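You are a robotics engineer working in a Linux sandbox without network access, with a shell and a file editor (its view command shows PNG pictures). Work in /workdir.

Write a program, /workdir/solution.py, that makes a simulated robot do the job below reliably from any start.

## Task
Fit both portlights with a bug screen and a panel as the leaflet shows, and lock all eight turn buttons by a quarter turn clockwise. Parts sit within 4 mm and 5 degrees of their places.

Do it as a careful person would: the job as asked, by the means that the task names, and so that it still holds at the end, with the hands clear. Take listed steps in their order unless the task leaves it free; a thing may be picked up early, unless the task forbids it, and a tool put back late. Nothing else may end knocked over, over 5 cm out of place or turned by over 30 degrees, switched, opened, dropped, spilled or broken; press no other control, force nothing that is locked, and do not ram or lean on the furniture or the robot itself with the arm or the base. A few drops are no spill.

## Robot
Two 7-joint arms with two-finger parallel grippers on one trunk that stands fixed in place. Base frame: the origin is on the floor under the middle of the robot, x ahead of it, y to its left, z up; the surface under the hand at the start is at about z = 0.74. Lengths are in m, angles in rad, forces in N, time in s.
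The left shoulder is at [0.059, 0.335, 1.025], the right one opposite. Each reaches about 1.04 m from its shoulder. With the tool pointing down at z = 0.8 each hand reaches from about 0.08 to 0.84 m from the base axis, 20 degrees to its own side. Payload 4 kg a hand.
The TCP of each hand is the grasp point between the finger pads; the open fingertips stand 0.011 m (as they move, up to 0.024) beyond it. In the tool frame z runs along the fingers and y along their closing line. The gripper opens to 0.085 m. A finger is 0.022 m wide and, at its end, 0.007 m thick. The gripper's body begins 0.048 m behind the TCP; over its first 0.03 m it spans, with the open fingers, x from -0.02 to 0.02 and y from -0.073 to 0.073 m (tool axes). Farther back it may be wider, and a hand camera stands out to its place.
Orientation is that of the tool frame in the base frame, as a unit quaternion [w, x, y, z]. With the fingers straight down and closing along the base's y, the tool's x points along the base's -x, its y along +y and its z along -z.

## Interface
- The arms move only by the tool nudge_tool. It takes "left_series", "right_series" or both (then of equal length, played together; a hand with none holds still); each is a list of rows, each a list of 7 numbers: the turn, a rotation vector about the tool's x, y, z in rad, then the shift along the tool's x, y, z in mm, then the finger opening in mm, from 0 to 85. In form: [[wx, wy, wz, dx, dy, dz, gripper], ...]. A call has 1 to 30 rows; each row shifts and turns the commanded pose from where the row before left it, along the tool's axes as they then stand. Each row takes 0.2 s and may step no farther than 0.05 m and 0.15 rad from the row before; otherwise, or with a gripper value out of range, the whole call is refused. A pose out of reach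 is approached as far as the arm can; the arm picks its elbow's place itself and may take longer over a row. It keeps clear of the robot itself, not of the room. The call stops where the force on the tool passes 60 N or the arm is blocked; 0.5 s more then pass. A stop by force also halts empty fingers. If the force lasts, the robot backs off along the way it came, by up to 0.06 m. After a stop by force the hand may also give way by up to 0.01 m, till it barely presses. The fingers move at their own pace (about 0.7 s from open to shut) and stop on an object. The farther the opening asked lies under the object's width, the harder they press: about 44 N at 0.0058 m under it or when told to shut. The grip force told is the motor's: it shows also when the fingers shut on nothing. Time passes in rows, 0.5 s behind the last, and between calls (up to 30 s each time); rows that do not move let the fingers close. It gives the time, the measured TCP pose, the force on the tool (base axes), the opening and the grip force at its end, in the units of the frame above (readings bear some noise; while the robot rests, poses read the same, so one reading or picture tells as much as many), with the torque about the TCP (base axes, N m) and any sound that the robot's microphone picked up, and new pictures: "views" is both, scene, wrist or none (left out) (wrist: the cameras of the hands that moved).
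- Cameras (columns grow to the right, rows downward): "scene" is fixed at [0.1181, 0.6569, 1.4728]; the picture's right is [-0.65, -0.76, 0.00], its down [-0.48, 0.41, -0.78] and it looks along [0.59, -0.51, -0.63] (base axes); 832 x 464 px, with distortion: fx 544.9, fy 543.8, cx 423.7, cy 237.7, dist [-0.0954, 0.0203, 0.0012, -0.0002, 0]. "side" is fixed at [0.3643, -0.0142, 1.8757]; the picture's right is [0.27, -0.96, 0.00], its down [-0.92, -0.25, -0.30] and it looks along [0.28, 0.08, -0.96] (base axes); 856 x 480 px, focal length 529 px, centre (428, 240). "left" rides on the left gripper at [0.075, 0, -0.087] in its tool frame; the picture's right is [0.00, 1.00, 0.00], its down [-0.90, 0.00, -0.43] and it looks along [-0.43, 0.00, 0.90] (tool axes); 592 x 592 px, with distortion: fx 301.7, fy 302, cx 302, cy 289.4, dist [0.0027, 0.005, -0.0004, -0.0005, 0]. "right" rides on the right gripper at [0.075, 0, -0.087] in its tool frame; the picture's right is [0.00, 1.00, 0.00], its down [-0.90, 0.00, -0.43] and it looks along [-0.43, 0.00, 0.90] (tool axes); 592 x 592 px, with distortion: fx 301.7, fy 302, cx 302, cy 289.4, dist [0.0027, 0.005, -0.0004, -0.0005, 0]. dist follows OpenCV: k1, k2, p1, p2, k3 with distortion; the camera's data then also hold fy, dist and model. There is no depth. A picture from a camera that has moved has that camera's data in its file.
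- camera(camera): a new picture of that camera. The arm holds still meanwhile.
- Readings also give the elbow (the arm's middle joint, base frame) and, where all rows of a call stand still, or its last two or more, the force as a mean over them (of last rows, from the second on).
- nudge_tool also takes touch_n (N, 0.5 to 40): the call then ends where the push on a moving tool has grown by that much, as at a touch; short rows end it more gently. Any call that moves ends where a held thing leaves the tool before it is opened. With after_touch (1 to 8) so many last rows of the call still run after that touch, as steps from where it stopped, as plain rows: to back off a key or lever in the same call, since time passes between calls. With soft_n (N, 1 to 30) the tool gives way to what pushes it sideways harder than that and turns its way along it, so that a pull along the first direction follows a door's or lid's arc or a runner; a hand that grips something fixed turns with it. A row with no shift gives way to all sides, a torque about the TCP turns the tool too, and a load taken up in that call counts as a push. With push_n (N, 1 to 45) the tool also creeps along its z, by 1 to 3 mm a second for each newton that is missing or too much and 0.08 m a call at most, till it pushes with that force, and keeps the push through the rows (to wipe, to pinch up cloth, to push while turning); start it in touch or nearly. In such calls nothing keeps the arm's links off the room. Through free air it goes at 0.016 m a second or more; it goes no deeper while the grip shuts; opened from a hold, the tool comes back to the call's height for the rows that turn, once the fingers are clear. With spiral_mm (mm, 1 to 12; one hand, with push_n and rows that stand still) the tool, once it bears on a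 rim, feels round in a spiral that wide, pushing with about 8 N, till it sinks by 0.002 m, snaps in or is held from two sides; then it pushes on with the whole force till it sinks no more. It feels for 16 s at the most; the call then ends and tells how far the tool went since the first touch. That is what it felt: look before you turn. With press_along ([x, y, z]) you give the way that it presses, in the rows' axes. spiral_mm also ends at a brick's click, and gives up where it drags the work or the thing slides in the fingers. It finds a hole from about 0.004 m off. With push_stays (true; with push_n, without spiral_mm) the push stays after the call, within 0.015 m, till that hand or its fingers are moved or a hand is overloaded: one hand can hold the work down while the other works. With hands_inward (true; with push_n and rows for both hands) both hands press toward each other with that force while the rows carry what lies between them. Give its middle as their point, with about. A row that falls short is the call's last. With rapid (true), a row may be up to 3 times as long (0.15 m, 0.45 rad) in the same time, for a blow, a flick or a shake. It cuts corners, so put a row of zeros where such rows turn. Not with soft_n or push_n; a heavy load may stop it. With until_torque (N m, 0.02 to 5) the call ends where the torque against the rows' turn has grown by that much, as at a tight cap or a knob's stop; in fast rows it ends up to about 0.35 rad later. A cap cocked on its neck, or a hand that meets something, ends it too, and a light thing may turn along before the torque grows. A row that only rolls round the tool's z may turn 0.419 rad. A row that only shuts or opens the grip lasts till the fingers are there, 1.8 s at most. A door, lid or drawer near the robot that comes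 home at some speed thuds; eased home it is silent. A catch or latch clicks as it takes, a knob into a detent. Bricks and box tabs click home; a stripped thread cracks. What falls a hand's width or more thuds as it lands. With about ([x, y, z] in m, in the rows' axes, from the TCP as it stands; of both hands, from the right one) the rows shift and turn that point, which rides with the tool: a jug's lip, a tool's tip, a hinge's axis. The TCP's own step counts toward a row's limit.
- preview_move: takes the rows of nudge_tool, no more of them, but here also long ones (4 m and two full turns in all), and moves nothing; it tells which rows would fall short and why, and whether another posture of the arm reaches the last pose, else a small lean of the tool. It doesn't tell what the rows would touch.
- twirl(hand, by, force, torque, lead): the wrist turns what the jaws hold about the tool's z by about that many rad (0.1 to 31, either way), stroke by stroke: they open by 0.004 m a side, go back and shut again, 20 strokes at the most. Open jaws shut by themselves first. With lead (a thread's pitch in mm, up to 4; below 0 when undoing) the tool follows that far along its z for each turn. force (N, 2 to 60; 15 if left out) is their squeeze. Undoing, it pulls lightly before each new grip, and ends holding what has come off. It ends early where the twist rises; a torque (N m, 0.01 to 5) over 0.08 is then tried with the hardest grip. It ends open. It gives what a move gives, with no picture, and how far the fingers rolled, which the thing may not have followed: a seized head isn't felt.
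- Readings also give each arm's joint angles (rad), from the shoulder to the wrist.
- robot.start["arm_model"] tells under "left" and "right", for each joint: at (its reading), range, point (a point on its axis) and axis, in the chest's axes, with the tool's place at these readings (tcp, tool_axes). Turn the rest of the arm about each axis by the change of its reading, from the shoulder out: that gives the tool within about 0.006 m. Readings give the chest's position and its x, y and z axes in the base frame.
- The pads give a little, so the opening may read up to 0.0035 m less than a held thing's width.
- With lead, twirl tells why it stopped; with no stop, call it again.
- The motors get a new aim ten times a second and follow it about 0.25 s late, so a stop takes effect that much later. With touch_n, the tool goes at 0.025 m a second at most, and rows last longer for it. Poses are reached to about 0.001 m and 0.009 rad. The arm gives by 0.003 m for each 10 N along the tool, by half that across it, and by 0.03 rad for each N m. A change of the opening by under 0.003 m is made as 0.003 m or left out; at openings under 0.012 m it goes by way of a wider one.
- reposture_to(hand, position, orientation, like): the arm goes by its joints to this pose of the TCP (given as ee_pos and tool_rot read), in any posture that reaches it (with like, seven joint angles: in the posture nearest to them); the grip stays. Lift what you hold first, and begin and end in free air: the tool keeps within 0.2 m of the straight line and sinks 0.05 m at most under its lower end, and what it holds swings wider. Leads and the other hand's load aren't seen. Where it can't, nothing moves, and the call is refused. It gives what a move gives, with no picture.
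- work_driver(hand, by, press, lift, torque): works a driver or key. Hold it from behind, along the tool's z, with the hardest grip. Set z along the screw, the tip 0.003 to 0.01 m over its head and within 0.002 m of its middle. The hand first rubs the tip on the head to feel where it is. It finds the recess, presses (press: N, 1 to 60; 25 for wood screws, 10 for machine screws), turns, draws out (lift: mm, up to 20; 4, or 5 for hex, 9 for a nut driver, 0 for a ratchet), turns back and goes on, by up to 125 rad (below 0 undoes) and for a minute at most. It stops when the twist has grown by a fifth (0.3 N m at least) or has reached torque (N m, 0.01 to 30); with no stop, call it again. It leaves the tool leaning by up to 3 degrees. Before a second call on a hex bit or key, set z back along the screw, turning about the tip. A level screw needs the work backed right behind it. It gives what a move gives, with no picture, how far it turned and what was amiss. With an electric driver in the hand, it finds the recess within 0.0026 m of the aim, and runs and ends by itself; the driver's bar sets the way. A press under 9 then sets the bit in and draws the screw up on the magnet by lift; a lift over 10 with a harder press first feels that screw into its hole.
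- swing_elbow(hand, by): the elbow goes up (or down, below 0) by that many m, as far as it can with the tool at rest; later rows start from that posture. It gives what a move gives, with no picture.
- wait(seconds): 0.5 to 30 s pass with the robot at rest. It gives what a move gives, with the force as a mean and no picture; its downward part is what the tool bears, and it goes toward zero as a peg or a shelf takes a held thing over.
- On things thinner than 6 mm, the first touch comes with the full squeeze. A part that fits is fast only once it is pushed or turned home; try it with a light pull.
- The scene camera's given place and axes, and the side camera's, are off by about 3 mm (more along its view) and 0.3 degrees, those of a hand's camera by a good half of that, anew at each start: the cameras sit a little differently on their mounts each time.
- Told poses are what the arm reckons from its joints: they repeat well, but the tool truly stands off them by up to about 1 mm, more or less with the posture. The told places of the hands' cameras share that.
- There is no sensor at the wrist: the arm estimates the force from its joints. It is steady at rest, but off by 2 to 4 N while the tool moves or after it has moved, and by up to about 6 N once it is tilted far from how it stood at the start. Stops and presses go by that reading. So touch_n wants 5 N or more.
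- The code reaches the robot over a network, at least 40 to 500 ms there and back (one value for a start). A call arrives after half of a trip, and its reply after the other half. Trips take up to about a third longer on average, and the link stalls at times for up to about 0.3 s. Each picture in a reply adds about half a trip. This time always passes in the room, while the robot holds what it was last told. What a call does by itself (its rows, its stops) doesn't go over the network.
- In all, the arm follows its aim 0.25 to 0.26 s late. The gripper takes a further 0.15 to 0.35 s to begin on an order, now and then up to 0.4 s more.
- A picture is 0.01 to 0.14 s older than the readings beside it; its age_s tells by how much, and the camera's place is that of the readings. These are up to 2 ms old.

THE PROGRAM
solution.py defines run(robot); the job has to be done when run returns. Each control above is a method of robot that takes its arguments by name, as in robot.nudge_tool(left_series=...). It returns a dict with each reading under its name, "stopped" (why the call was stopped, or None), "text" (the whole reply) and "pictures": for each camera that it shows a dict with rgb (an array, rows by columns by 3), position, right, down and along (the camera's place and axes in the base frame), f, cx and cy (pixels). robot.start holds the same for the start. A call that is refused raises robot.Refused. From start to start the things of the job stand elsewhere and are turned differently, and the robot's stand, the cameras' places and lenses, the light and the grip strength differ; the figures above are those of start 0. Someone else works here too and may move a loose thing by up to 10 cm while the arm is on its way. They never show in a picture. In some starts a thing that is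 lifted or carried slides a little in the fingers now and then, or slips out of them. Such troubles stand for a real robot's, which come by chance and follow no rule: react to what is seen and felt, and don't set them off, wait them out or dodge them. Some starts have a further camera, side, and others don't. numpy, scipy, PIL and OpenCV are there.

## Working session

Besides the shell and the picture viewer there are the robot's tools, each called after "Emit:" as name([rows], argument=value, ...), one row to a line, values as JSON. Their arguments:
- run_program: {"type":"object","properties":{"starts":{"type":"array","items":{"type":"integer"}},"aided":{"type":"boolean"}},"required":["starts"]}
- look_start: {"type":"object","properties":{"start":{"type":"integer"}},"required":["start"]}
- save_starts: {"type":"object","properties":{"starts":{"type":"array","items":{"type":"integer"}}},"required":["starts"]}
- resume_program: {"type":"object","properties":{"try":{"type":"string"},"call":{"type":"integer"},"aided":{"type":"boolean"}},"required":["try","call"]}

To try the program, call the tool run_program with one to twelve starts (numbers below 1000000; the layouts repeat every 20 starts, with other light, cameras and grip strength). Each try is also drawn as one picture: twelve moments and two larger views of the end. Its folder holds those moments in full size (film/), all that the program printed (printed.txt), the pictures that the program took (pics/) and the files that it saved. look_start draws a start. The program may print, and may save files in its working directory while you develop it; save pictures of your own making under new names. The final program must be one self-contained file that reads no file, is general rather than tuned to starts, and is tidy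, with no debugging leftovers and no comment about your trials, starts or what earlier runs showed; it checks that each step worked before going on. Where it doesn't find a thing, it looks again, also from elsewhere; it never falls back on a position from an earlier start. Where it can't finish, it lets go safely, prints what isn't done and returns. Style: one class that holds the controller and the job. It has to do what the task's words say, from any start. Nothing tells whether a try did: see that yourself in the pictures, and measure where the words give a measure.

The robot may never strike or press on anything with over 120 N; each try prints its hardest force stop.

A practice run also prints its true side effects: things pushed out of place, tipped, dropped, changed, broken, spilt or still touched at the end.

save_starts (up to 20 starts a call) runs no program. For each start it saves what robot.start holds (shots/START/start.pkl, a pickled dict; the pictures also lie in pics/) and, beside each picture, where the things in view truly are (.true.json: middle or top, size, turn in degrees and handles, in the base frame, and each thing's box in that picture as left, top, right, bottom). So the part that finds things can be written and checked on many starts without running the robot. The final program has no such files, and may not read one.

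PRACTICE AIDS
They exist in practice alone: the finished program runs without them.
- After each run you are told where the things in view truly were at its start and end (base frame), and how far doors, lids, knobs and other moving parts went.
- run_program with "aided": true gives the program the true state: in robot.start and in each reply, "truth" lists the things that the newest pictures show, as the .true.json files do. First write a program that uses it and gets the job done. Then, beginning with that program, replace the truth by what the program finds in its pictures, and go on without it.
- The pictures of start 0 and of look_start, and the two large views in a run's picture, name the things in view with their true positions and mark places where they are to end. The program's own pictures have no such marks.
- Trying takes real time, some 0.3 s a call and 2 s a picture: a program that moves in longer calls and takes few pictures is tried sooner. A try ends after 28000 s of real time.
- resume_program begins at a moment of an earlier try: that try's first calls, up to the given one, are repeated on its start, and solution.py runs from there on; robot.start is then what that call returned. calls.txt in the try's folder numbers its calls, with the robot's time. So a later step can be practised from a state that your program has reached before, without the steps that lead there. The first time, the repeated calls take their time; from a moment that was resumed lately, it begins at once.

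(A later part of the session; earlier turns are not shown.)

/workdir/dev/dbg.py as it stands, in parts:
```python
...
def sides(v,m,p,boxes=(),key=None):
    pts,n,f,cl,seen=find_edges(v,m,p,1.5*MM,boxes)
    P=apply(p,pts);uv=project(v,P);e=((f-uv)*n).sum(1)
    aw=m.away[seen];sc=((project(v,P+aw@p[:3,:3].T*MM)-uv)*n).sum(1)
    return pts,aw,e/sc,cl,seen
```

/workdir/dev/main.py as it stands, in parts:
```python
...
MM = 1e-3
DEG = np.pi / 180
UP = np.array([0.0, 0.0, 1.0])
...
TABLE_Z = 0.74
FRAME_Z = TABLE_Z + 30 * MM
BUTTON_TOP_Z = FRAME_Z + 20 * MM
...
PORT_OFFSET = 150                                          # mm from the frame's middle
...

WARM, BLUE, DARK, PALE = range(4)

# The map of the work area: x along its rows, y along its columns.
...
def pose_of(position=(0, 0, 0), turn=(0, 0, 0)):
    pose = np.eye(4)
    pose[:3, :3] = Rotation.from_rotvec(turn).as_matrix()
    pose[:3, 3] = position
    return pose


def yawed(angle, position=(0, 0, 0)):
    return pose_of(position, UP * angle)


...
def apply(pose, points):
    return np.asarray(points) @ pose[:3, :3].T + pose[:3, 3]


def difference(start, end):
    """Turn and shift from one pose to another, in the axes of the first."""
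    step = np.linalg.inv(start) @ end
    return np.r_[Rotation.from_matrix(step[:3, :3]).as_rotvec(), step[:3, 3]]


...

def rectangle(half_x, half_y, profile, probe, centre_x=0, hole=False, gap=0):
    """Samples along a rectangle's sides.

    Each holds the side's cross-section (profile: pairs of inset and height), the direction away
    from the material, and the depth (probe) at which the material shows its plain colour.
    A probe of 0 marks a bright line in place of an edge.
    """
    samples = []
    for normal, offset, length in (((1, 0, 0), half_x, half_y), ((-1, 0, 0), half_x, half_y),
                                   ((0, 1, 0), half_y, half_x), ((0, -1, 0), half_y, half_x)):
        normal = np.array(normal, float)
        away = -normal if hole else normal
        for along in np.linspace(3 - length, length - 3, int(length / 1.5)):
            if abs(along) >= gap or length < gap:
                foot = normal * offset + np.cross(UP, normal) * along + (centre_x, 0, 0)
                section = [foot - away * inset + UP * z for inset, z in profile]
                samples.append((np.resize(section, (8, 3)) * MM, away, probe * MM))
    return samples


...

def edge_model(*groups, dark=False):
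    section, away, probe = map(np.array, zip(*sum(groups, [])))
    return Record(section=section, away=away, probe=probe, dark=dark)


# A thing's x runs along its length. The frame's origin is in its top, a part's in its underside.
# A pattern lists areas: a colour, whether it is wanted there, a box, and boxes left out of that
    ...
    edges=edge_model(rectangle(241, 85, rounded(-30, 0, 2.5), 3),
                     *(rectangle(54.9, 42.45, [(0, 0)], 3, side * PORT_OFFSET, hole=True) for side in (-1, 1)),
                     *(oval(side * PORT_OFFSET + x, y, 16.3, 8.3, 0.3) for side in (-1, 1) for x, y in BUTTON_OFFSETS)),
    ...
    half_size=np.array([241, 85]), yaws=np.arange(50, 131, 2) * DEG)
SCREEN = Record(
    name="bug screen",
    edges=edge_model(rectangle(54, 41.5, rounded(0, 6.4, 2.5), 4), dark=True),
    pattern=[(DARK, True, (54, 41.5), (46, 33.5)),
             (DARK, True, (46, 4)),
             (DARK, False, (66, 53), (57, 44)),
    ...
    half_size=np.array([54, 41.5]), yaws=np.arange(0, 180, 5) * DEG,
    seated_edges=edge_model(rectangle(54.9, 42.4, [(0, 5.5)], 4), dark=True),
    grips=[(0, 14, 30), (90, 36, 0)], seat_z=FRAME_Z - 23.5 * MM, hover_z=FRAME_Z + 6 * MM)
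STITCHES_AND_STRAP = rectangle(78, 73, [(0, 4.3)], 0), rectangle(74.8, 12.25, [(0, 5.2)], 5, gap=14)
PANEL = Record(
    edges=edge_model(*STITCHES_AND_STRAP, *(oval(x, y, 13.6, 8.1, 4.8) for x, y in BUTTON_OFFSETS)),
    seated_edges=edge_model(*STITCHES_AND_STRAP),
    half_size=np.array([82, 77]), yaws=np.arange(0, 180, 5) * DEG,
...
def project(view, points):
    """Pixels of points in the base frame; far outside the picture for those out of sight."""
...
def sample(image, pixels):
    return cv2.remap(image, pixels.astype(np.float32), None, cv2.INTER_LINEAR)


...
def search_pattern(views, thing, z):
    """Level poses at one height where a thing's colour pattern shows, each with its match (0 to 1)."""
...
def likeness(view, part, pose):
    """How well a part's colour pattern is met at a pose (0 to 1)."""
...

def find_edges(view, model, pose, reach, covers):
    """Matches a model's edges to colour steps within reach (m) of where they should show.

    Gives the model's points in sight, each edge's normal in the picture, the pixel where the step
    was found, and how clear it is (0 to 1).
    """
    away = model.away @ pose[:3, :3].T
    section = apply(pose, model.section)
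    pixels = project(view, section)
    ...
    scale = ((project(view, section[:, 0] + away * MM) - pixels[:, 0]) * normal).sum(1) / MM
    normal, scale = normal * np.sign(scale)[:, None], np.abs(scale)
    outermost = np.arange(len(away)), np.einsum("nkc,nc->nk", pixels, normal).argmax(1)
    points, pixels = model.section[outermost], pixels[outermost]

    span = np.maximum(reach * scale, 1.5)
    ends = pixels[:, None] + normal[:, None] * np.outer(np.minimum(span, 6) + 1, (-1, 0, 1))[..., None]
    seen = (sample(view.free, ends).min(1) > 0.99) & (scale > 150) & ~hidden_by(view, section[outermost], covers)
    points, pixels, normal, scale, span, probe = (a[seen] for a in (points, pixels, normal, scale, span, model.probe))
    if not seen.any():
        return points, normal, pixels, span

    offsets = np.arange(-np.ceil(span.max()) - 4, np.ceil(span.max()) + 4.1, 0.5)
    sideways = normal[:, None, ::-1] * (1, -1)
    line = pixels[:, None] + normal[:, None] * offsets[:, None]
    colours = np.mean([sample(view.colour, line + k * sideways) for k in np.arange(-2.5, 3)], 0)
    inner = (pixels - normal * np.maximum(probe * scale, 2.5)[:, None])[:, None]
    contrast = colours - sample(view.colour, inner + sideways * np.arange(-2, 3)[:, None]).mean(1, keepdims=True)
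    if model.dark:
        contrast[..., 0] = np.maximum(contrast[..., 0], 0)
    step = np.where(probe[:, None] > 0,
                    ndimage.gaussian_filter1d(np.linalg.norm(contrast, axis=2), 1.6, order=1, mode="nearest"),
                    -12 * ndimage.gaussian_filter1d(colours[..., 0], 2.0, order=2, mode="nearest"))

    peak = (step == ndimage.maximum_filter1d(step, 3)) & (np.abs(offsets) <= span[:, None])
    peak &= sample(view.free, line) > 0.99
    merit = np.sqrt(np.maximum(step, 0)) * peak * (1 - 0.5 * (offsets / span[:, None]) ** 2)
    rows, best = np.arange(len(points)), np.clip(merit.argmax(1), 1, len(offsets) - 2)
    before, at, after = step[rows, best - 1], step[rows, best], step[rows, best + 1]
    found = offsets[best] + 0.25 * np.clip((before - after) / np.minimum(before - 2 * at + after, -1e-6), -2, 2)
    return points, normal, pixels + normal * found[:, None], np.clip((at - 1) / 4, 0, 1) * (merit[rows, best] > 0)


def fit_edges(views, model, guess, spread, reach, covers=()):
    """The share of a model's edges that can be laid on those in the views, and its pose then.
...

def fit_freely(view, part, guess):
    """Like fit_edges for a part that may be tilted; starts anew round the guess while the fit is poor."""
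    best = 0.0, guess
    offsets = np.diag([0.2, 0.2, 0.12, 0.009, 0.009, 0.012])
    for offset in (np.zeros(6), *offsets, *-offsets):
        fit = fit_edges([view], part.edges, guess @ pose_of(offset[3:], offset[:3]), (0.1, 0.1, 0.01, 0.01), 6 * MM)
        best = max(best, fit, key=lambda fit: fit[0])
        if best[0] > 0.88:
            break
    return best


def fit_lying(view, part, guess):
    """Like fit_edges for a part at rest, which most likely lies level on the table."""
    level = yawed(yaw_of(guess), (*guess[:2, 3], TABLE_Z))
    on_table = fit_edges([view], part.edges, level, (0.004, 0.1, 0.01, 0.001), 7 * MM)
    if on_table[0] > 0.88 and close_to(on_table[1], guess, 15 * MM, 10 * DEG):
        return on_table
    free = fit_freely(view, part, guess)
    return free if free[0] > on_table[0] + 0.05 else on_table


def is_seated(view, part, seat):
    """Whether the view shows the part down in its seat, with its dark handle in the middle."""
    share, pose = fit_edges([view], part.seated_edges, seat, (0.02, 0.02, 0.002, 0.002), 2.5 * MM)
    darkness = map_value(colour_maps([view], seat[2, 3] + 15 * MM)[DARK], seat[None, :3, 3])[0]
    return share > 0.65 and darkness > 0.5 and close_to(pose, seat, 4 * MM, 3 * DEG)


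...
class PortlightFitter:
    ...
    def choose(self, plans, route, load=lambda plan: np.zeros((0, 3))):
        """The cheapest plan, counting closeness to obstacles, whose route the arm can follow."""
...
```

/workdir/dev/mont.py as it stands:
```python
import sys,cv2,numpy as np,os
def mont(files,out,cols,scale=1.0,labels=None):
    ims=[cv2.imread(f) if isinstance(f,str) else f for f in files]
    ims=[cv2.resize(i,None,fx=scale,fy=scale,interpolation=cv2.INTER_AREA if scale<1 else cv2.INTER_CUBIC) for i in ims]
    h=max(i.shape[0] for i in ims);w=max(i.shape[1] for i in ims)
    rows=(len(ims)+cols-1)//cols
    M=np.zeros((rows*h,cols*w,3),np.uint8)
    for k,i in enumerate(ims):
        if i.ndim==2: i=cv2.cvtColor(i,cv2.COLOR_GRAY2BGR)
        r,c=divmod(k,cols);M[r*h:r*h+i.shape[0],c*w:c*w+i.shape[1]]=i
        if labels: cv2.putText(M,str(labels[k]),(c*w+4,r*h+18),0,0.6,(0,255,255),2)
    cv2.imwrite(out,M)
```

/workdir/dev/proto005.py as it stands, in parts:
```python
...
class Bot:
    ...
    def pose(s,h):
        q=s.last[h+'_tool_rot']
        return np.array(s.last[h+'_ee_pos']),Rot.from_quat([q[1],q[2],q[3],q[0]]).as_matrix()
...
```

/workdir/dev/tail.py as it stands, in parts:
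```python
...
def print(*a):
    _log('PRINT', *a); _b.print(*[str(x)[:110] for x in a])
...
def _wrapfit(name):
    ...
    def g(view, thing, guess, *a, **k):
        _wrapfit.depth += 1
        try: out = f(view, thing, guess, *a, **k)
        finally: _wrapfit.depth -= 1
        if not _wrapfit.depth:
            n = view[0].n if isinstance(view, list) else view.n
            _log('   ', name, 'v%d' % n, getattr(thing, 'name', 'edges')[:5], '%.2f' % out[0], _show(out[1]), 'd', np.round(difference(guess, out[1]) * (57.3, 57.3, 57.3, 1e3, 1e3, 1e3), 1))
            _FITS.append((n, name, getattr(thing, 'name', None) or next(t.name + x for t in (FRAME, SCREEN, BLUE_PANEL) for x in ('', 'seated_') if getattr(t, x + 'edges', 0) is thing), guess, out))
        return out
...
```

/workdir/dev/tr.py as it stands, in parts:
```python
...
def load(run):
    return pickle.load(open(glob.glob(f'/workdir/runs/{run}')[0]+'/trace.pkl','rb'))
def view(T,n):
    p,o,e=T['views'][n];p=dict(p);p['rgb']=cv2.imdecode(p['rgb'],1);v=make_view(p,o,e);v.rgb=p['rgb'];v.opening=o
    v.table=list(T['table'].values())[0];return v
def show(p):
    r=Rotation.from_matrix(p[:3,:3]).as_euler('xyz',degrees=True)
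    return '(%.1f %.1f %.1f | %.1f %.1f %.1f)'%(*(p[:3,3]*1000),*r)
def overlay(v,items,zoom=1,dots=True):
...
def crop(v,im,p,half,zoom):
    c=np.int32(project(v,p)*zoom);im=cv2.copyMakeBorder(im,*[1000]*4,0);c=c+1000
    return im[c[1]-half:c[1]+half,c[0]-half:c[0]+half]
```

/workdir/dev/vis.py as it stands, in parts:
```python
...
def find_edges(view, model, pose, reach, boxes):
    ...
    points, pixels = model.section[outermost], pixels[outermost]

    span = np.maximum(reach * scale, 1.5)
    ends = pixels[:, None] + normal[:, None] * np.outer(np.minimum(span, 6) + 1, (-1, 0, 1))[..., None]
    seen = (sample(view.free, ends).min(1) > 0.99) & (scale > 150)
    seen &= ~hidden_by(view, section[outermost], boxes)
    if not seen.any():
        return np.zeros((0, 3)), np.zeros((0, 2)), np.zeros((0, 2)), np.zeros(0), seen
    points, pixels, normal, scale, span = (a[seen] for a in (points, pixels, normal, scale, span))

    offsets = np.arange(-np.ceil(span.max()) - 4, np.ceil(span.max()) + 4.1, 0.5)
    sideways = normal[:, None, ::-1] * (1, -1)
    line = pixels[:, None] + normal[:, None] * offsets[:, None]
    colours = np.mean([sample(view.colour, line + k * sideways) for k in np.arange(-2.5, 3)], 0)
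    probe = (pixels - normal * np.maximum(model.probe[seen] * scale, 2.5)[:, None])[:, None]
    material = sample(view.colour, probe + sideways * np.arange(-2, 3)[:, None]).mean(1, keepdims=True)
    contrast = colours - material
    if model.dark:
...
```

View /workdir/dev/m1.png

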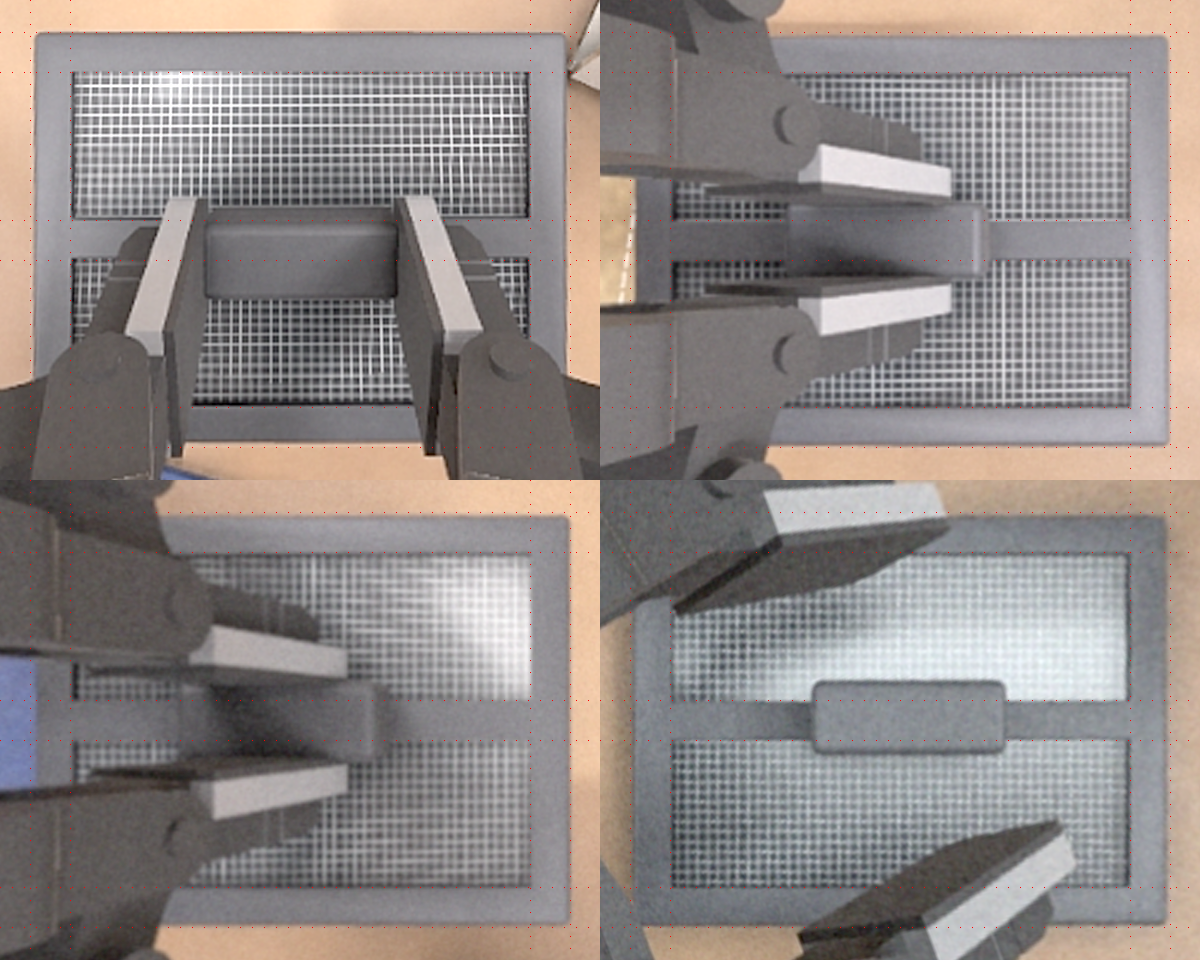

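```bash
cd /workdir/dev && python - <<'EOF'
s=open('main.py').read()
s=s.replace("def rectangle(half_x, half_y, profile, probe, centre_x=0, hole=False, gap=0):","def rectangle(half_x, half_y, profile, probe, centre=(0, 0), hole=False, gap=0):")
s=s.replace("along + (centre_x, 0, 0)","along + (*centre, 0)")
s=s.replace("3, side * PORT_OFFSET, hole=True)","3, (side * PORT_OFFSET, 0), hole=True)")
s=s.replace('''def edge_model(*groups, dark=False):
    section, away, probe = map(np.array, zip(*sum(groups, [])))
    return Record(section=section, away=away, probe=probe, dark=dark)
''','''def edge_model(*groups, dark=False, mesh=False):
    """Edges of a thing; dark if all round it is brighter, mesh if woven wire lies beyond them."""
    section, away, probe = map(np.array, zip(*sum(groups, [])))
    return Record(section=section, away=away, probe=probe, dark=dark, mesh=mesh)
''')
s=s.replace('''    seated_edges=edge_model(rectangle(54.9, 42.4, [(0, 5.5)], 4), dark=True),
''','''    seated_edges=edge_model(rectangle(54.9, 42.4, [(0, 5.5)], 4), dark=True),
    inner_edges=edge_model(*(rectangle(46, 14.75, [(0, 6.4)], 4, (0, y), hole=True) for y in (-18.75, 18.75)), mesh=True),
''')
old=s[s.index("    colours = np.mean([sample(view.colour, line + k"):s.index("    peak = (step ==")]
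new='''    colours = np.array([sample(view.colour, line + k * sideways) for k in np.arange(-2.5, 3)])
    inner = (pixels - normal * np.maximum(probe * scale, 2.5)[:, None])[:, None]
    contrast = colours - sample(view.colour, inner + sideways * np.arange(-2, 3)[:, None]).mean(1, keepdims=True)
    if model.dark:
        contrast[..., 0] = np.maximum(contrast[..., 0], 0)
    if model.mesh:
        contrast = ndimage.grey_closing(SAT * np.tanh(np.abs(contrast[..., 0]).mean(0) / SAT), (1, CLO)) * GAIN
    else:
        contrast = np.linalg.norm(contrast.mean(0), axis=2)
    step = np.where(probe[:, None] > 0, ndimage.gaussian_filter1d(contrast, 1.6, order=1, mode="nearest"),
                    -12 * ndimage.gaussian_filter1d(colours[..., 0].mean(0), 2.0, order=2, mode="nearest"))

'''
s=s.replace(old,new).replace("WARM, BLUE, DARK, PALE = range(4)","WARM, BLUE, DARK, PALE = range(4)\nSAT, CLO, GAIN = 20, 9, 2")
open('main.py','w').write(s)
EOF
cat > t15.py <<'EOF'
from tr import *
import main
cases=[]
for run in ('008_start1','009_start0','009_start2','009_start8','009_start9'):
    T=load(run);last=-9
    for f in T['fits']:
        if f[1]=='fit_freely' and 'bug' in f[2]:
            v=view(T,f[0])
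            if f[0]>last+1 and f[4][1][2,3]>0.79 and len(cases)<60: 
                ref=np.linalg.inv(v.pose)@f[4][1];cases.append([run,f[0],ref,[v]])
            else: cases[-1][3].append(v)
            last=f[0]
    del T
def test(verbose):
    D=[]
    for run,n,ref,vs in cases:
        for k,v in enumerate(vs[:7]):
            g=v.pose@ref
            s,p=fit_edges([v],SCREEN.inner_edges,g,(0.1,0.1,0.01,0.01),3*MM)
            d=difference(g,p)*(57.3,57.3,57.3,1e3,1e3,1e3)
            if k==0:D.append([s,*d])
            if verbose:print(run,n+k,'%.2f'%s,np.round(d,1))
    D=np.array(D);print(main.SAT,main.CLO,main.GAIN,'mean',D.mean(0),'sd',D.std(0))
if __name__=='__main__':
    test(True)
    for a in((10,9,4),(40,9,1.5),(20,13,2),(20,1,2),(200,1,1)):
        main.SAT,main.CLO,main.GAIN=a;test(False)
EOF
python t15.py
```

```text
008_start1 12 0.93 [-0.6 -0.  -0.1  0.   0.2  0.8]
008_start1 13 0.92 [-2.7 -0.1 -0.2 -0.1  0.3  0.5]
008_start1 14 0.93 [-2.6 -0.1 -0.2 -0.1  0.3  0.5]
008_start1 15 0.93 [-2.8 -0.2 -0.2 -0.   0.3  0.4]
008_start1 16 0.89 [-2.7 -0.1 -0.2 -0.1  0.3  0.6]
008_start1 17 0.94 [-2.8 -0.1 -0.2 -0.1  0.3  0.5]
008_start1 34 0.97 [ 0.9  1.1  0.1 -0.1  0.1  1.3]
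008_start1 35 0.76 [-0.8 -0.8  0.1  0.  -0.1  0.1]
008_start1 36 0.78 [-0.6 -0.7  0.2  0.  -0.1  0.1]
008_start1 37 0.80 [-0.2 -1.1  0.3  0.  -0.2 -0.1]
009_start0 12 0.96 [ 0.7  0.5  0.  -0.5  0.1  1. ]
009_start0 13 0.91 [-0.7 -0.6  0.1 -0.5 -0.   0.5]
009_start0 14 0.91 [-0.6 -0.5  0.2 -0.5 -0.1  0.4]
009_start0 15 0.90 [-0.6 -0.4  0.2 -0.5 -0.1  0.5]
009_start0 21 0.79 [ 0.7 -0.4 -0.1 -0.2 -0.4  0. ]
009_start0 22 0.76 [ 0.7 -1.7 -0.5 -0.2  0.5 -4.7]
009_start0 23 0.77 [ 0.8 -1.5 -0.4 -0.2  0.5 -4.6]
009_start2 12 0.86 [ 0.4  0.1 -0.2  0.1  0.3  1.2]
009_start2 13 0.84 [-0.9  1.  -0.1  0.   0.2  0.5]
009_start2 14 0.83 [-1.   1.1 -0.1  0.   0.2  0.6]
009_start2 15 0.82 [-0.8  0.9 -0.1  0.1  0.2  0.4]
009_start2 16 0.77 [-1.   1.1 -0.2  0.   0.2  0.4]
009_start2 17 0.82 [-1.2  0.7 -0.2  0.1  0.2  0.4]
009_start2 23 0.71 [-0.7  1.1  1.  -0.2 -0.1  0.3]
009_start2 24 0.66 [-0.2 -0.8 -0.1 -0.2 -0.3  0.4]
009_start2 25 0.66 [-0.1 -0.6 -0.1 -0.1 -0.3  0.4]
009_start2 26 0.66 [-0.1 -0.4 -0.1 -0.1 -0.3  0.5]
009_start8 12 0.86 [-2.8 -0.6 -0.1  0.1  0.  -0.2]
009_start8 13 0.82 [-2.3 -1.   0.1  0.   0.1 -0. ]
009_start8 14 0.76 [-1.6 -1.   0.2 -0.   0.1  0.1]
009_start8 18 0.82 [-1.7 -0.2 -0.2 -0.  -0.  -0.1]
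009_start8 19 0.84 [ 2.9 -0.6 -0.   0.  -0.2 -0.1]
009_start8 20 0.86 [ 3.1 -0.6 -0.   0.  -0.2 -0.1]
009_start8 21 0.86 [ 2.8 -0.6 -0.   0.  -0.2 -0.1]
009_start8 22 0.86 [ 2.7 -0.8 -0.1  0.1 -0.3  0. ]
009_start8 23 0.85 [-2.5 -0.7 -0.2  0.  -0.1  0.1]
009_start8 29 0.71 [-0.1  0.1  0.   0.  -0.3 -0. ]
009_start8 30 0.69 [-0.  -0.  -0.2  0.  -0.4  0. ]
009_start8 31 0.76 [ 0.1 -0.2 -0.2 -0.  -0.4  0. ]
009_start8 32 0.71 [ 0.1 -0.4 -0.2 -0.  -0.4 -0. ]
009_start8 33 0.73 [ 0.1 -0.5 -0.3 -0.  -0.4  0. ]
009_start8 34 0.74 [ 0.2 -0.2 -0.2 -0.  -0.4 -0. ]
009_start8 35 0.75 [ 1.1  0.2  0.   0.2 -0.1 -0. ]
009_start9 12 0.76 [-1.3  0.6 -0.1  0.2 -0.1 -0.2]
009_start9 13 0.77 [-0.7 -0.2 -0.1  0.1 -0.1  0.1]
009_start9 14 0.77 [-0.8 -0.3 -0.   0.1 -0.1  0.1]
009_start9 15 0.77 [-0.7 -0.3 -0.   0.1 -0.1  0.1]
009_start9 21 0.81 [-0.3  0.3 -0.1  0.4  0.   1.5]
009_start9 22 0.67 [ 0.7  2.8  0.6  0.2 -0.1  0.4]
009_start9 23 0.71 [ 1.1  2.5  0.5  0.2 -0.1  0.4]
20 9 2 mean [ 0.83 -0.43  0.24  0.01 -0.03 -0.02  0.51] sd [0.09 1.09 0.53 0.31 0.23 0.18 0.63]
10 9 4 mean [ 0.77 -0.39  0.51  0.02 -0.02 -0.04  0.86] sd [0.11 1.47 0.77 0.4  0.26 0.2  0.79]
40 9 1.5 mean [ 0.82 -0.26  0.09 -0.02 -0.04  0.    0.23] sd [0.08 0.89 0.48 0.3  0.21 0.12 0.5 ]
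20 13 2 mean [ 0.84 -0.43  0.24  0.01 -0.03 -0.02  0.51] sd [0.09 1.1  0.54 0.31 0.23 0.18 0.63]
20 1 2 mean [ 0.85 -0.25  0.2   0.03 -0.04 -0.05  0.62] sd [0.09 1.76 0.53 0.34 0.25 0.17 0.67]
200 1 1 mean [ 0.8  -0.46 -0.17 -0.06  0.    0.18 -0.49] sd [0.09 2.66 0.42 0.28 0.28 0.3  1.01]
```

```bash
cd /workdir/dev && L=../runs/009_start8/log.txt; n=$(grep -n "right bug screen" $L | head -1 | cut -d: -f1); m=$(grep -n "fit the blue" $L | head -1 | cut -d: -f1); sed -n "$((n+62)),${m}p" $L | grep -vE "let_go|preview|send l|1080|1079" | sed 's/ q \[[^]]*\]//; s/stopped in row.*/STOP/' | cut -c1-150 | head -80
```

```text
pick_up t=259 ['bug screen']
  send r 3  t=261 (655.8 -84.8 849.4 | -179.0 -13.6 90.0) F [0.7, 0.2, -0.1] w 0.0446  
    fit_lying v41 bug s 0.98 (655.2 -79.4 781.1 | 0.4 -0.7 90.2) d [-0.4  1.5  0.   0.7 -0.1 -6. ]
  send r 8 {'touch_n': 9} t=265 (655.3 -85.3 820.0 | -179.0 -13.6 90.0) F [0.0, 0.0, 1.5] w 0.0446  
  send r 2  t=267 (655.5 -85.4 820.4 | -179.0 -13.6 90.0) F [0.1, 0.0, 1.6] w 0.0  
  send r 2  t=269 (655.5 -85.4 820.3 | -179.0 -13.6 90.0) F [0.1, 0.0, 1.6] w 0.034  
PRINT Could not fit the right bug screen this time: the fingers did not shut on the handle.
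  send r 4  t=271 (655.0 -85.4 879.8 | -179.0 -13.6 90.0) F [0.2, 0.9, -0.1] w 0.034  
attempt t=271 ['fit the right bug screen', 'bug screen', 'right']
    detect v42 bug screen ['(658.2 219.0 767.9 | -0.9 1.3 89.6)', '(647.8 -99.8 799.6 | -2.6 3.4 88.8)']
  PLAN right cost 0.3 lean 0.20 heading 89 14 (659.8 -81.6 746.5 | 0.0 0.0 90.0) slew 0
  send r 18  t=291 (643.6 -104.9 951.7 | 177.6 -8.0 89.4) F [-0.4, 0.4, -1.0] w 0.0848  
    fit_lying v44 bug s 0.71 (654.0 -106.7 787.1 | -0.8 -0.7 90.3) d [  1.8  -4.1   1.3  -6.   -5.8 -13.1]
    detect v44 bug screen ['(654.0 -80.4 786.8 | 0.8 -1.5 90.3)']
  PLAN right cost 0.3 lean 0.20 heading 90 14 (659.8 -81.6 746.5 | 0.0 0.0 90.0) slew 0
  send r 2  t=297 (655.5 -91.9 939.0 | -179.4 -13.0 90.2) F [1.4, 0.7, 0.8] w 0.0848  
    fit_edges v45 edges 0.63 (660.4 -79.7 747.0 | 0.1 0.1 90.1) d [ 0.1  0.1  0.1  1.9 -0.6  0.6]
    fit_lying v45 bug s 0.98 (655.0 -80.3 787.1 | 0.5 -2.0 90.2) d [-0.2 -0.5 -0.1  0.1 -1.   0.2]
pick_up t=298 ['bug screen']
  send r 3  t=300 (655.5 -83.8 849.3 | -179.1 -13.4 90.2) F [-0.2, -0.6, 0.7] w 0.0446  
    fit_lying v46 bug s 0.98 (654.8 -79.6 780.9 | 0.8 -0.7 90.2) d [ 0.2  1.3 -0.   0.4  0.1 -6.2]
  send r 8 {'touch_n': 9} t=305 (654.7 -85.0 820.6 | -179.6 -13.2 89.9) F [1.6, 0.9, 0.8] w 0.0446  
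  send r 2  t=307 (654.5 -85.4 820.6 | -179.6 -13.2 89.9) F [1.1, 1.2, 0.9] w 0.0  
  send r 2  t=309 (654.5 -85.4 820.5 | -179.6 -13.2 89.9) F [1.0, 1.2, 0.9] w 0.034  
PRINT Could not fit the right bug screen this time: the fingers did not shut on the handle.
  send r 4  t=311 (654.8 -85.6 881.0 | -179.6 -13.2 89.9) F [1.3, -0.4, 1.0] w 0.034  
attempt t=311 ['fit the right bug screen', 'bug screen', 'right']
    detect v47 bug screen ['(658.5 219.1 768.2 | -1.3 1.3 90.0)', '(653.3 -92.3 781.7 | -5.3 -4.5 90.6)']
  PLAN right cost 0.3 lean 0.20 heading 90 14 (659.8 -81.6 746.5 | 0.0 0.0 90.0) slew 0
  send r 17  t=330 (648.1 -106.0 932.3 | 174.4 -15.8 91.7) F [0.5, -0.3, -0.1] w 0.0848  
    fit_edges v49 edges 0.34 (661.5 -82.1 746.7 | -0.0 -0.0 90.0) d [-0.  -0.  -0.  -0.5 -1.6  0.3]
    fit_lying v49 bug s 0.98 (653.6 -81.4 785.4 | -0.4 -1.6 90.3) d [ 4.9  2.9 -0.2 11.2 -0.7  2.8]
pick_up t=331 ['bug screen']
  send r 3  t=334 (653.8 -85.3 848.7 | 179.9 -13.2 90.6) F [1.2, -0.4, 0.3] w 0.0439  
    fit_lying v50 bug s 0.98 (654.8 -79.6 780.7 | 0.4 -0.8 90.2) d [ 0.8  0.8 -0.1  1.6 -1.2 -4.7]
  send r 8 {'touch_n': 9} t=338 (652.8 -85.9 818.3 | 179.3 -13.0 90.2) F [0.6, 0.6, 0.7] w 0.0439  
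  send r 2  t=340 (652.6 -85.4 817.9 | 179.5 -13.0 90.2) F [0.4, 0.6, 0.3] w 0.0  
  send r 2  t=341 (652.6 -85.4 817.9 | 179.5 -13.0 90.2) F [0.4, 0.6, 0.3] w 0.034  
PRINT Could not fit the right bug screen this time: the fingers did not shut on the handle.
  send r 5  t=343 (652.3 -85.7 880.5 | 179.5 -13.0 90.3) F [1.1, -0.1, 0.3] w 0.034  
attempt t=343 ['fit the right bug screen', 'bug screen', 'right']
  send r 20  t=352 (540.3 -330.9 1078.8 | -179.8 -34.6 0.2) F [0.0, 2.0, 1.1] w 0.0851  
    detect v51 bug screen ['(651.7 -94.1 790.1 | -1.5 1.3 89.8)', '(658.2 219.1 767.9 | -1.0 1.3 90.0)']
  PLAN right cost 0.3 lean 0.20 heading 90 14 (659.8 -81.6 746.5 | 0.0 0.0 90.0) slew 0
  send r 18  t=364 (651.0 -102.8 942.9 | 178.9 -10.1 89.6) F [0.1, 0.7, 1.2] w 0.0851  
    fit_edges v53 edges 0.58 (660.7 -79.0 747.2 | 0.0 0.0 90.0) d [ 0.   0.  -0.   2.6 -0.9  0.8]
    fit_lying v53 bug s 0.98 (654.5 -80.4 786.6 | 0.5 -1.9 90.2) d [ 2.  -3.2  0.3 13.8 -2.7 -3.3]
  PLAN right cost 0.3 lean 0.20 heading 90 14 (659.8 -81.6 746.5 | 0.0 0.0 90.0) slew 0
  send r 1  t=367 (654.8 -91.9 938.7 | -179.9 -13.2 90.2) F [0.9, 0.6, -1.1] w 0.0851  
    fit_edges v54 edges 0.58 (660.6 -79.5 746.8 | 0.0 0.0 89.9) d [ 0.   0.  -0.1  2.1 -0.7  0.3]
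    fit_lying v54 bug s 0.99 (655.0 -80.2 787.0 | 1.2 -1.8 90.0) d [ 0.7  0.1 -0.1  0.2 -0.4  0.4]
pick_up t=368 ['bug screen']
  send r 3  t=370 (656.1 -83.2 850.1 | -178.4 -13.4 90.0) F [1.4, 0.5, 0.9] w 0.0446  
    fit_lying v55 bug s 0.98 (655.2 -79.5 781.0 | 0.8 -0.6 90.1) d [-0.3  1.2  0.1  0.6 -0.4 -6. ]
  send r 8 {'touch_n': 9} t=374 (655.5 -84.8 820.4 | -179.0 -13.2 90.1) F [0.2, 0.1, -0.8] w 0.0446  
  send r 2  t=376 (655.4 -84.8 820.6 | -179.0 -13.2 89.7) F [0.4, -0.3, 0.0] w 0.0  
  send r 2  t=378 (655.4 -84.8 820.6 | -179.0 -13.2 89.7) F [0.4, -0.2, 0.0] w 0.034  
PRINT Could not fit the right bug screen this time: the fingers did not shut on the handle.
  send r 4  t=380 (655.0 -84.7 880.4 | -179.0 -13.2 89.6) F [1.7, -0.5, 1.5] w 0.034  
attempt t=380 ['fit the right bug screen', 'bug screen', 'right']
  send r 19  t=387 (539.8 -331.8 1078.7 | -179.6 -34.4 0.0) F [0.8, 1.0, 0.4] w 0.0851  
    detect v56 bug screen ['(651.3 -94.6 790.9 | -1.7 1.4 89.6)', '(658.5 219.2 769.0 | -1.8 0.7 90.1)']
  PLAN right cost 0.3 lean 0.20 heading 90 14 (659.8 -81.6 746.5 | 0.0 0.0 90.0) slew 0
  send r 18  t=400 (649.5 -101.7 943.1 | 178.4 -10.2 89.8) F [0.2, -0.2, -0.2] w 0.0851  
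    fit_lying v58 bug s 0.98 (654.6 -80.4 786.6 | 0.9 -1.8 90.2) d [ 2.6 -3.3  0.5 14.3 -3.1 -4.1]
  PLAN right cost 0.3 lean 0.20 heading 90 14 (659.8 -81.6 746.5 | 0.0 0.0 90.0) slew 0
  send r 1  t=404 (655.8 -92.3 939.4 | -178.9 -13.3 90.1) F [0.5, -1.1, -0.1] w 0.0851  
    fit_edges v59 edges 0.65 (660.5 -79.3 745.9 | -0.1 -0.1 90.0) d [-0.1 -0.1 -0.   2.3 -0.7 -0.5]
attempt t=405 ['fit the blue window panel', 'blue window panel', 'left']
```

```bash
cd /workdir/dev && python - <<'EOF'
s=open('main.py').read()
a=s.index('def rectangle(');b=s.index('# A thing\'s x runs along')
s=s[:a]+'''def rectangle(half_x, half_y, profile, probe, kind=BORDER, centre=(0, 0), hole=False, gap=0):
    """Samples along a rectangle's sides.

    Each holds the side's cross-section (profile: pairs of inset and height), the direction away
    from the material, the depth (probe) at which the material shows its plain colour, and its kind.
    """
    samples = []
    for normal, offset, length in (((1, 0, 0), half_x, half_y), ((-1, 0, 0), half_x, half_y),
                                   ((0, 1, 0), half_y, half_x), ((0, -1, 0), half_y, half_x)):
        normal = np.array(normal, float)
        away = -normal if hole else normal
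        for along in np.linspace(3 - length, length - 3, int(length / 1.5)):
            if abs(along) >= gap or length < gap:
                foot = normal * offset + np.cross(UP, normal) * along + (*centre, 0)
                section = [foot - away * inset + UP * z for inset, z in profile]
                samples.append((np.resize(section, (8, 3)) * MM, away, probe * MM, kind))
    return samples


def oval(centre_x, centre_y, half_x, half_y, z):
    """Samples round the two ends of an oval that is let into a surface."""
    samples = []
    for end, angle in product((-1, 1), np.linspace(-75, 75, 9) * DEG):
        normal = np.array([end * np.cos(angle), np.sin(angle), 0])
        point = normal * half_y + (centre_x + end * (half_x - half_y), centre_y, z)
        samples.append((np.resize(point, (8, 3)) * MM, -normal, 2 * MM, BORDER))
    return samples


def rounded(bottom, top, radius):
    """Cross-section of a plate's rounded edge."""
    arc = [(radius * (1 - np.cos(a)), radius * (1 - np.sin(a))) for a in np.arange(4) * 22 * DEG]
    return [(a, top - b) for a, b in arc] + [(a, bottom + b) for a, b in arc]


def edge_model(*groups):
    section, away, probe, kind = map(np.array, zip(*sum(groups, [])))
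    return Record(section=section, away=away, probe=probe, kind=kind)


'''+s[b:]
s=s.replace("3, (side * PORT_OFFSET, 0), hole=True)","3, centre=(side * PORT_OFFSET, 0), hole=True)")
a=s.index('SCREEN = Record(');b=s.index('    pattern=[(DARK, True, (54, 41.5)')
s=s[:a]+'''MESH_WINDOWS = [rectangle(46, 14.75, [(0, 6.4)], 4, MESH, (0, y), hole=True) for y in (-18.75, 18.75)]
SCREEN = Record(
    name="bug screen",
    edges=edge_model(*MESH_WINDOWS, rectangle(54, 41.5, rounded(0, 6.4, 2.5), 4, DARK_BORDER)),
    inner_edges=edge_model(*MESH_WINDOWS),
'''+s[b:]
a=s.index('    seated_edges=edge_model(rectangle(54.9');b=s.index('    grips=[(0, 14, 30)')
s=s[:a]+s[b:]
s=s.replace("rectangle(78, 73, [(0, 4.3)], 0), rect","rectangle(78, 73, [(0, 4.3)], 0, BRIGHT_LINE), rect").replace("seated_edges=edge_model(*STITCHES","inner_edges=edge_model(*STITCHES").replace("part.seated_edges","part.inner_edges")
s=s.replace("SAT, CLO, GAIN = 20, 9, 2","BORDER, DARK_BORDER, MESH, BRIGHT_LINE = range(4)")
s=s.replace('''    points, pixels, normal, scale, span, probe = (a[seen] for a in (points, pixels, normal, scale, span, model.probe))
''','''    points, pixels, normal, scale, span = (a[seen] for a in (points, pixels, normal, scale, span))
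''')
a=s.index("    offsets = np.arange(-np.ceil(span.max())");b=s.index("    peak = (step ==")
s=s[:a]+'''    offsets = np.arange(-np.ceil(span.max()) - 4, np.ceil(span.max()) + 4.1, 0.5)
    sideways = normal[:, None, ::-1] * (1, -1)
    line = pixels[:, None] + normal[:, None] * offsets[:, None]
    inner = (pixels - normal * np.maximum(model.probe[seen] * scale, 2.5)[:, None])[:, None]
    plain = sample(view.colour, inner + sideways * np.arange(-2, 3)[:, None]).mean(1, keepdims=True)
    step = steps_across([sample(view.colour, line + k * sideways) - plain for k in np.arange(-2.5, 3)], model.kind[seen])

'''+s[b:]
s=s.replace('''def find_edges(view''','''def steps_across(contrasts, kind):
    """How much each spot looks like an edge of its kind, from neighbouring lines of colour contrast."""
    mean = np.mean(contrasts, 0)
    brighter = np.dstack([np.maximum(mean[..., 0], 0), mean[..., 1:]])
    texture = ndimage.grey_closing(60 * np.tanh(np.abs(contrasts)[..., 0].mean(0) / 40), (1, 9))
    steps = [ndimage.gaussian_filter1d(profile, 1.6, order=1, mode="nearest")
             for profile in (np.linalg.norm(mean, axis=2), np.linalg.norm(brighter, axis=2), texture)]
    ridge = -12 * ndimage.gaussian_filter1d(mean[..., 0], 2.0, order=2, mode="nearest")
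    return np.choose(kind[:, None], [*steps, ridge])


def find_edges(view''')
open('main.py','w').write(s)
t=open('tail.py').read().replace("'seated_'","'inner_'");open('tail.py','w').write(t)
EOF
cat > t16.py <<'EOF'
from tr import *
T=load('009_start8')
ims=[]
for n in (37,38,39,41,44,59):
    v=view(T,n);v.table=T['table']['left' if n==37 else 'right']
    out=[]
    for z in (TABLE_Z,FRAME_Z,BUTTON_TOP_Z):
        for m,g in search_pattern([v],SCREEN,z):
            s,p=fit_lying(v,SCREEN,g);l=likeness(v,SCREEN,p)
            if s>0.4: out.append((s,p));print(n,'%.2f %.2f %.2f'%(m,s,l),show(p))
    if out:
        p=max(out,key=lambda o:o[0])[1]
        z=3 if n<39 else 1.5 if n!=41 else 1
        ims.append(crop(v,overlay(v,[(SCREEN,p)],z),p[:3,3],170,z))
mont(ims,'m1.png',3,1)
EOF
python t16.py
```

```text
37 0.81 0.60 0.81 (658.5 218.7 768.0 | -1.4 1.2 89.9)
37 0.34 0.58 0.66 (663.2 -95.9 739.8 | 4.4 -12.1 170.0)
37 0.73 0.61 0.79 (657.4 219.8 772.4 | 0.9 -0.5 90.1)
37 0.32 0.56 0.63 (648.5 -79.8 765.0 | -0.4 2.0 -0.8)
37 0.57 0.62 0.78 (656.7 220.5 775.4 | 1.3 -2.4 90.3)
37 0.29 0.49 0.42 (645.1 -52.3 796.4 | -1.3 1.9 -1.5)
38 0.48 0.72 0.92 (653.1 -91.1 783.8 | -6.0 0.7 89.6)
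38 0.28 0.55 0.40 (1118.1 77.3 743.8 | -21.0 4.6 74.0)
38 0.85 0.74 0.91 (651.5 -94.2 790.1 | -2.8 1.1 89.8)
38 0.28 0.91 0.54 (1136.3 56.9 770.2 | 5.4 0.6 -5.4)
38 0.91 0.73 0.91 (651.2 -94.9 791.3 | -3.1 1.4 89.7)
38 0.32 0.41 0.00 (568.0 -295.7 775.1 | 7.3 0.0 95.1)
38 0.22 0.57 0.26 (1062.4 30.2 786.7 | -11.3 2.0 78.2)
39 0.48 0.50 0.64 (657.9 -64.0 727.2 | 2.8 17.0 1.1)
39 0.87 0.59 0.83 (654.6 -80.6 786.4 | 2.5 -1.8 90.1)
39 0.75 0.59 0.83 (654.6 -80.6 786.4 | 1.5 -1.9 90.1)
41 0.49 0.59 0.62 (656.7 -65.5 735.4 | -0.8 -13.1 -179.6)
41 0.60 0.58 0.88 (655.2 -79.4 781.1 | 0.2 -0.7 90.3)
41 0.49 0.57 0.88 (655.3 -79.4 781.1 | 0.6 -0.8 90.3)
44 0.48 0.55 0.60 (658.6 -64.4 726.8 | 1.5 16.5 1.0)
44 0.87 0.63 0.84 (654.1 -80.4 787.3 | 2.8 -1.7 90.3)
44 0.79 0.63 0.84 (654.1 -80.4 787.5 | 3.0 -1.9 90.3)
59 0.47 0.47 0.46 (658.9 -65.3 739.0 | 0.0 -0.0 -0.2)
59 0.86 0.64 0.86 (655.1 -80.3 787.1 | 0.2 -1.3 90.1)
59 0.78 0.63 0.86 (655.1 -80.3 787.3 | 0.2 -1.5 90.1)
```

View /workdir/dev/m1.png

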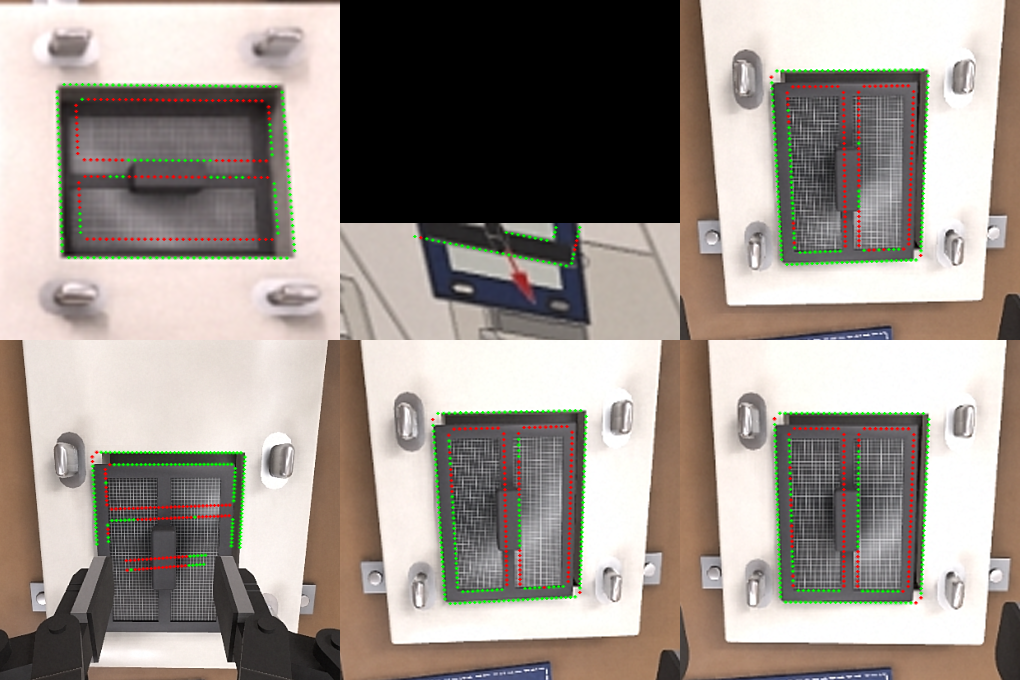

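```bash
cd /workdir/dev && python - <<'EOF'
s=open('main.py').read()
a=s.index('def fit_freely(');b=s.index('def fit_lying(')
s=s[:a]+'''def promising_poses(view, model, guess):
    """Of many poses round a guess, those with the most detail at a model's edges and the least beside them."""
    brightness = cv2.GaussianBlur(np.log(view.colour[..., 0] + 20), (0, 0), 0.7)
    detail = cv2.GaussianBlur(np.tanh(np.hypot(*np.gradient(brightness)) / TAU), (0, 0), SIG) * view.free
    points = model.section[::3, 0]
    beside = points - model.away[::3] * np.maximum(model.probe[::3, None], 4 * MM)
    scatter = np.random.default_rng(0).normal(size=(4000, 6)) * (0.15, 0.15, 0.08, 0.008, 0.008, 0.012)
    sight = (guess[:3, 3] - view.pose[:3, 3]) @ guess[:3, :3]
    scatter[:, 3:5] += np.outer(scatter[:, 5], sight[:2] / sight[2])
    steps = scatter
    for shrink in (0.4, 0.2, 0.1):
        turns = Rotation.from_rotvec(steps[:, :3]).as_matrix().transpose(0, 2, 1)
        on, off = (sample(detail, project(view, apply(guess, a @ turns + steps[:, None, 3:]))) for a in (points, beside))
        best = steps[np.argsort((off - on).sum(1))[:100]]
        steps = np.repeat(best, 40, 0) + shrink * scatter
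    return [guess @ pose_of(step[3:], step[:3]) for step in best[:NB]]


def fit_freely(view, part, guess):
    """Like fit_edges for a part that may be tilted; goes by inner edges, which no background upsets."""
    starts = [guess, *promising_poses(view, part.inner_edges, guess)]
    fits = [fit_edges([view], part.inner_edges, start, (0.05, 0.05, 0.01, 0.01), 3 * MM) for start in starts]
    return max(fits, key=lambda fit: fit[0])


'''+s[b:]
s=s.replace("BORDER, DARK_BORDER, MESH, BRIGHT_LINE = range(4)","BORDER, DARK_BORDER, MESH, BRIGHT_LINE = range(4)\nTAU, SIG, NB = 0.03, 1.2, 6")
open('main.py','w').write(s)
EOF
cat > t17.py <<'EOF'
from tr import *
import time
T=load('009_start8')
ims=[]
for n,g in ((37,(658.5,218.7,768)),(38,(651,-94,790)),(39,(654.6,-80.6,786)),(41,(655,-79,781)),(44,(654,-80,787)),(59,(655,-80,787))):
    v=view(T,n)
    for gg in (g,(g[0]+8,g[1]-8,g[2]-20)):
        t0=time.time();s,p=fit_freely(v,SCREEN,yawed(np.pi/2,np.array(gg)*MM));print(n,'%.2f'%s,show(p),'%.1fs'%(time.time()-t0))
    z=3 if n<39 else 1.5 if n!=41 else 1
    ims.append(crop(v,overlay(v,[(SCREEN,p)],z),p[:3,3],170,z))
mont(ims,'m1.png',3,1)
EOF
python t17.py
```

```text
37 0.62 (648.9 229.2 772.7 | -2.8 0.6 90.1) 0.3s
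37 0.48 (667.4 227.8 766.7 | -1.7 2.7 89.9) 0.3s
38 0.68 (651.6 -93.9 787.1 | -1.7 2.9 89.5) 0.2s
38 0.47 (673.8 -95.2 748.9 | -10.0 7.2 87.2) 0.3s
39 0.66 (652.4 -86.5 766.6 | 2.4 1.7 90.3) 0.2s
39 0.65 (652.3 -86.4 766.8 | 3.6 3.2 90.1) 0.3s
41 0.65 (652.4 -86.0 768.9 | 2.0 0.3 89.7) 0.2s
41 0.64 (652.3 -86.1 768.0 | 1.7 1.4 89.9) 0.2s
44 0.69 (652.9 -86.5 765.9 | -2.7 6.2 90.0) 0.2s
44 0.68 (652.6 -86.4 767.3 | 0.9 2.3 90.2) 0.2s
59 0.65 (652.7 -86.2 769.4 | -7.2 5.6 90.7) 0.3s
59 0.70 (652.3 -86.6 767.5 | -0.1 4.7 90.3) 0.3s
```

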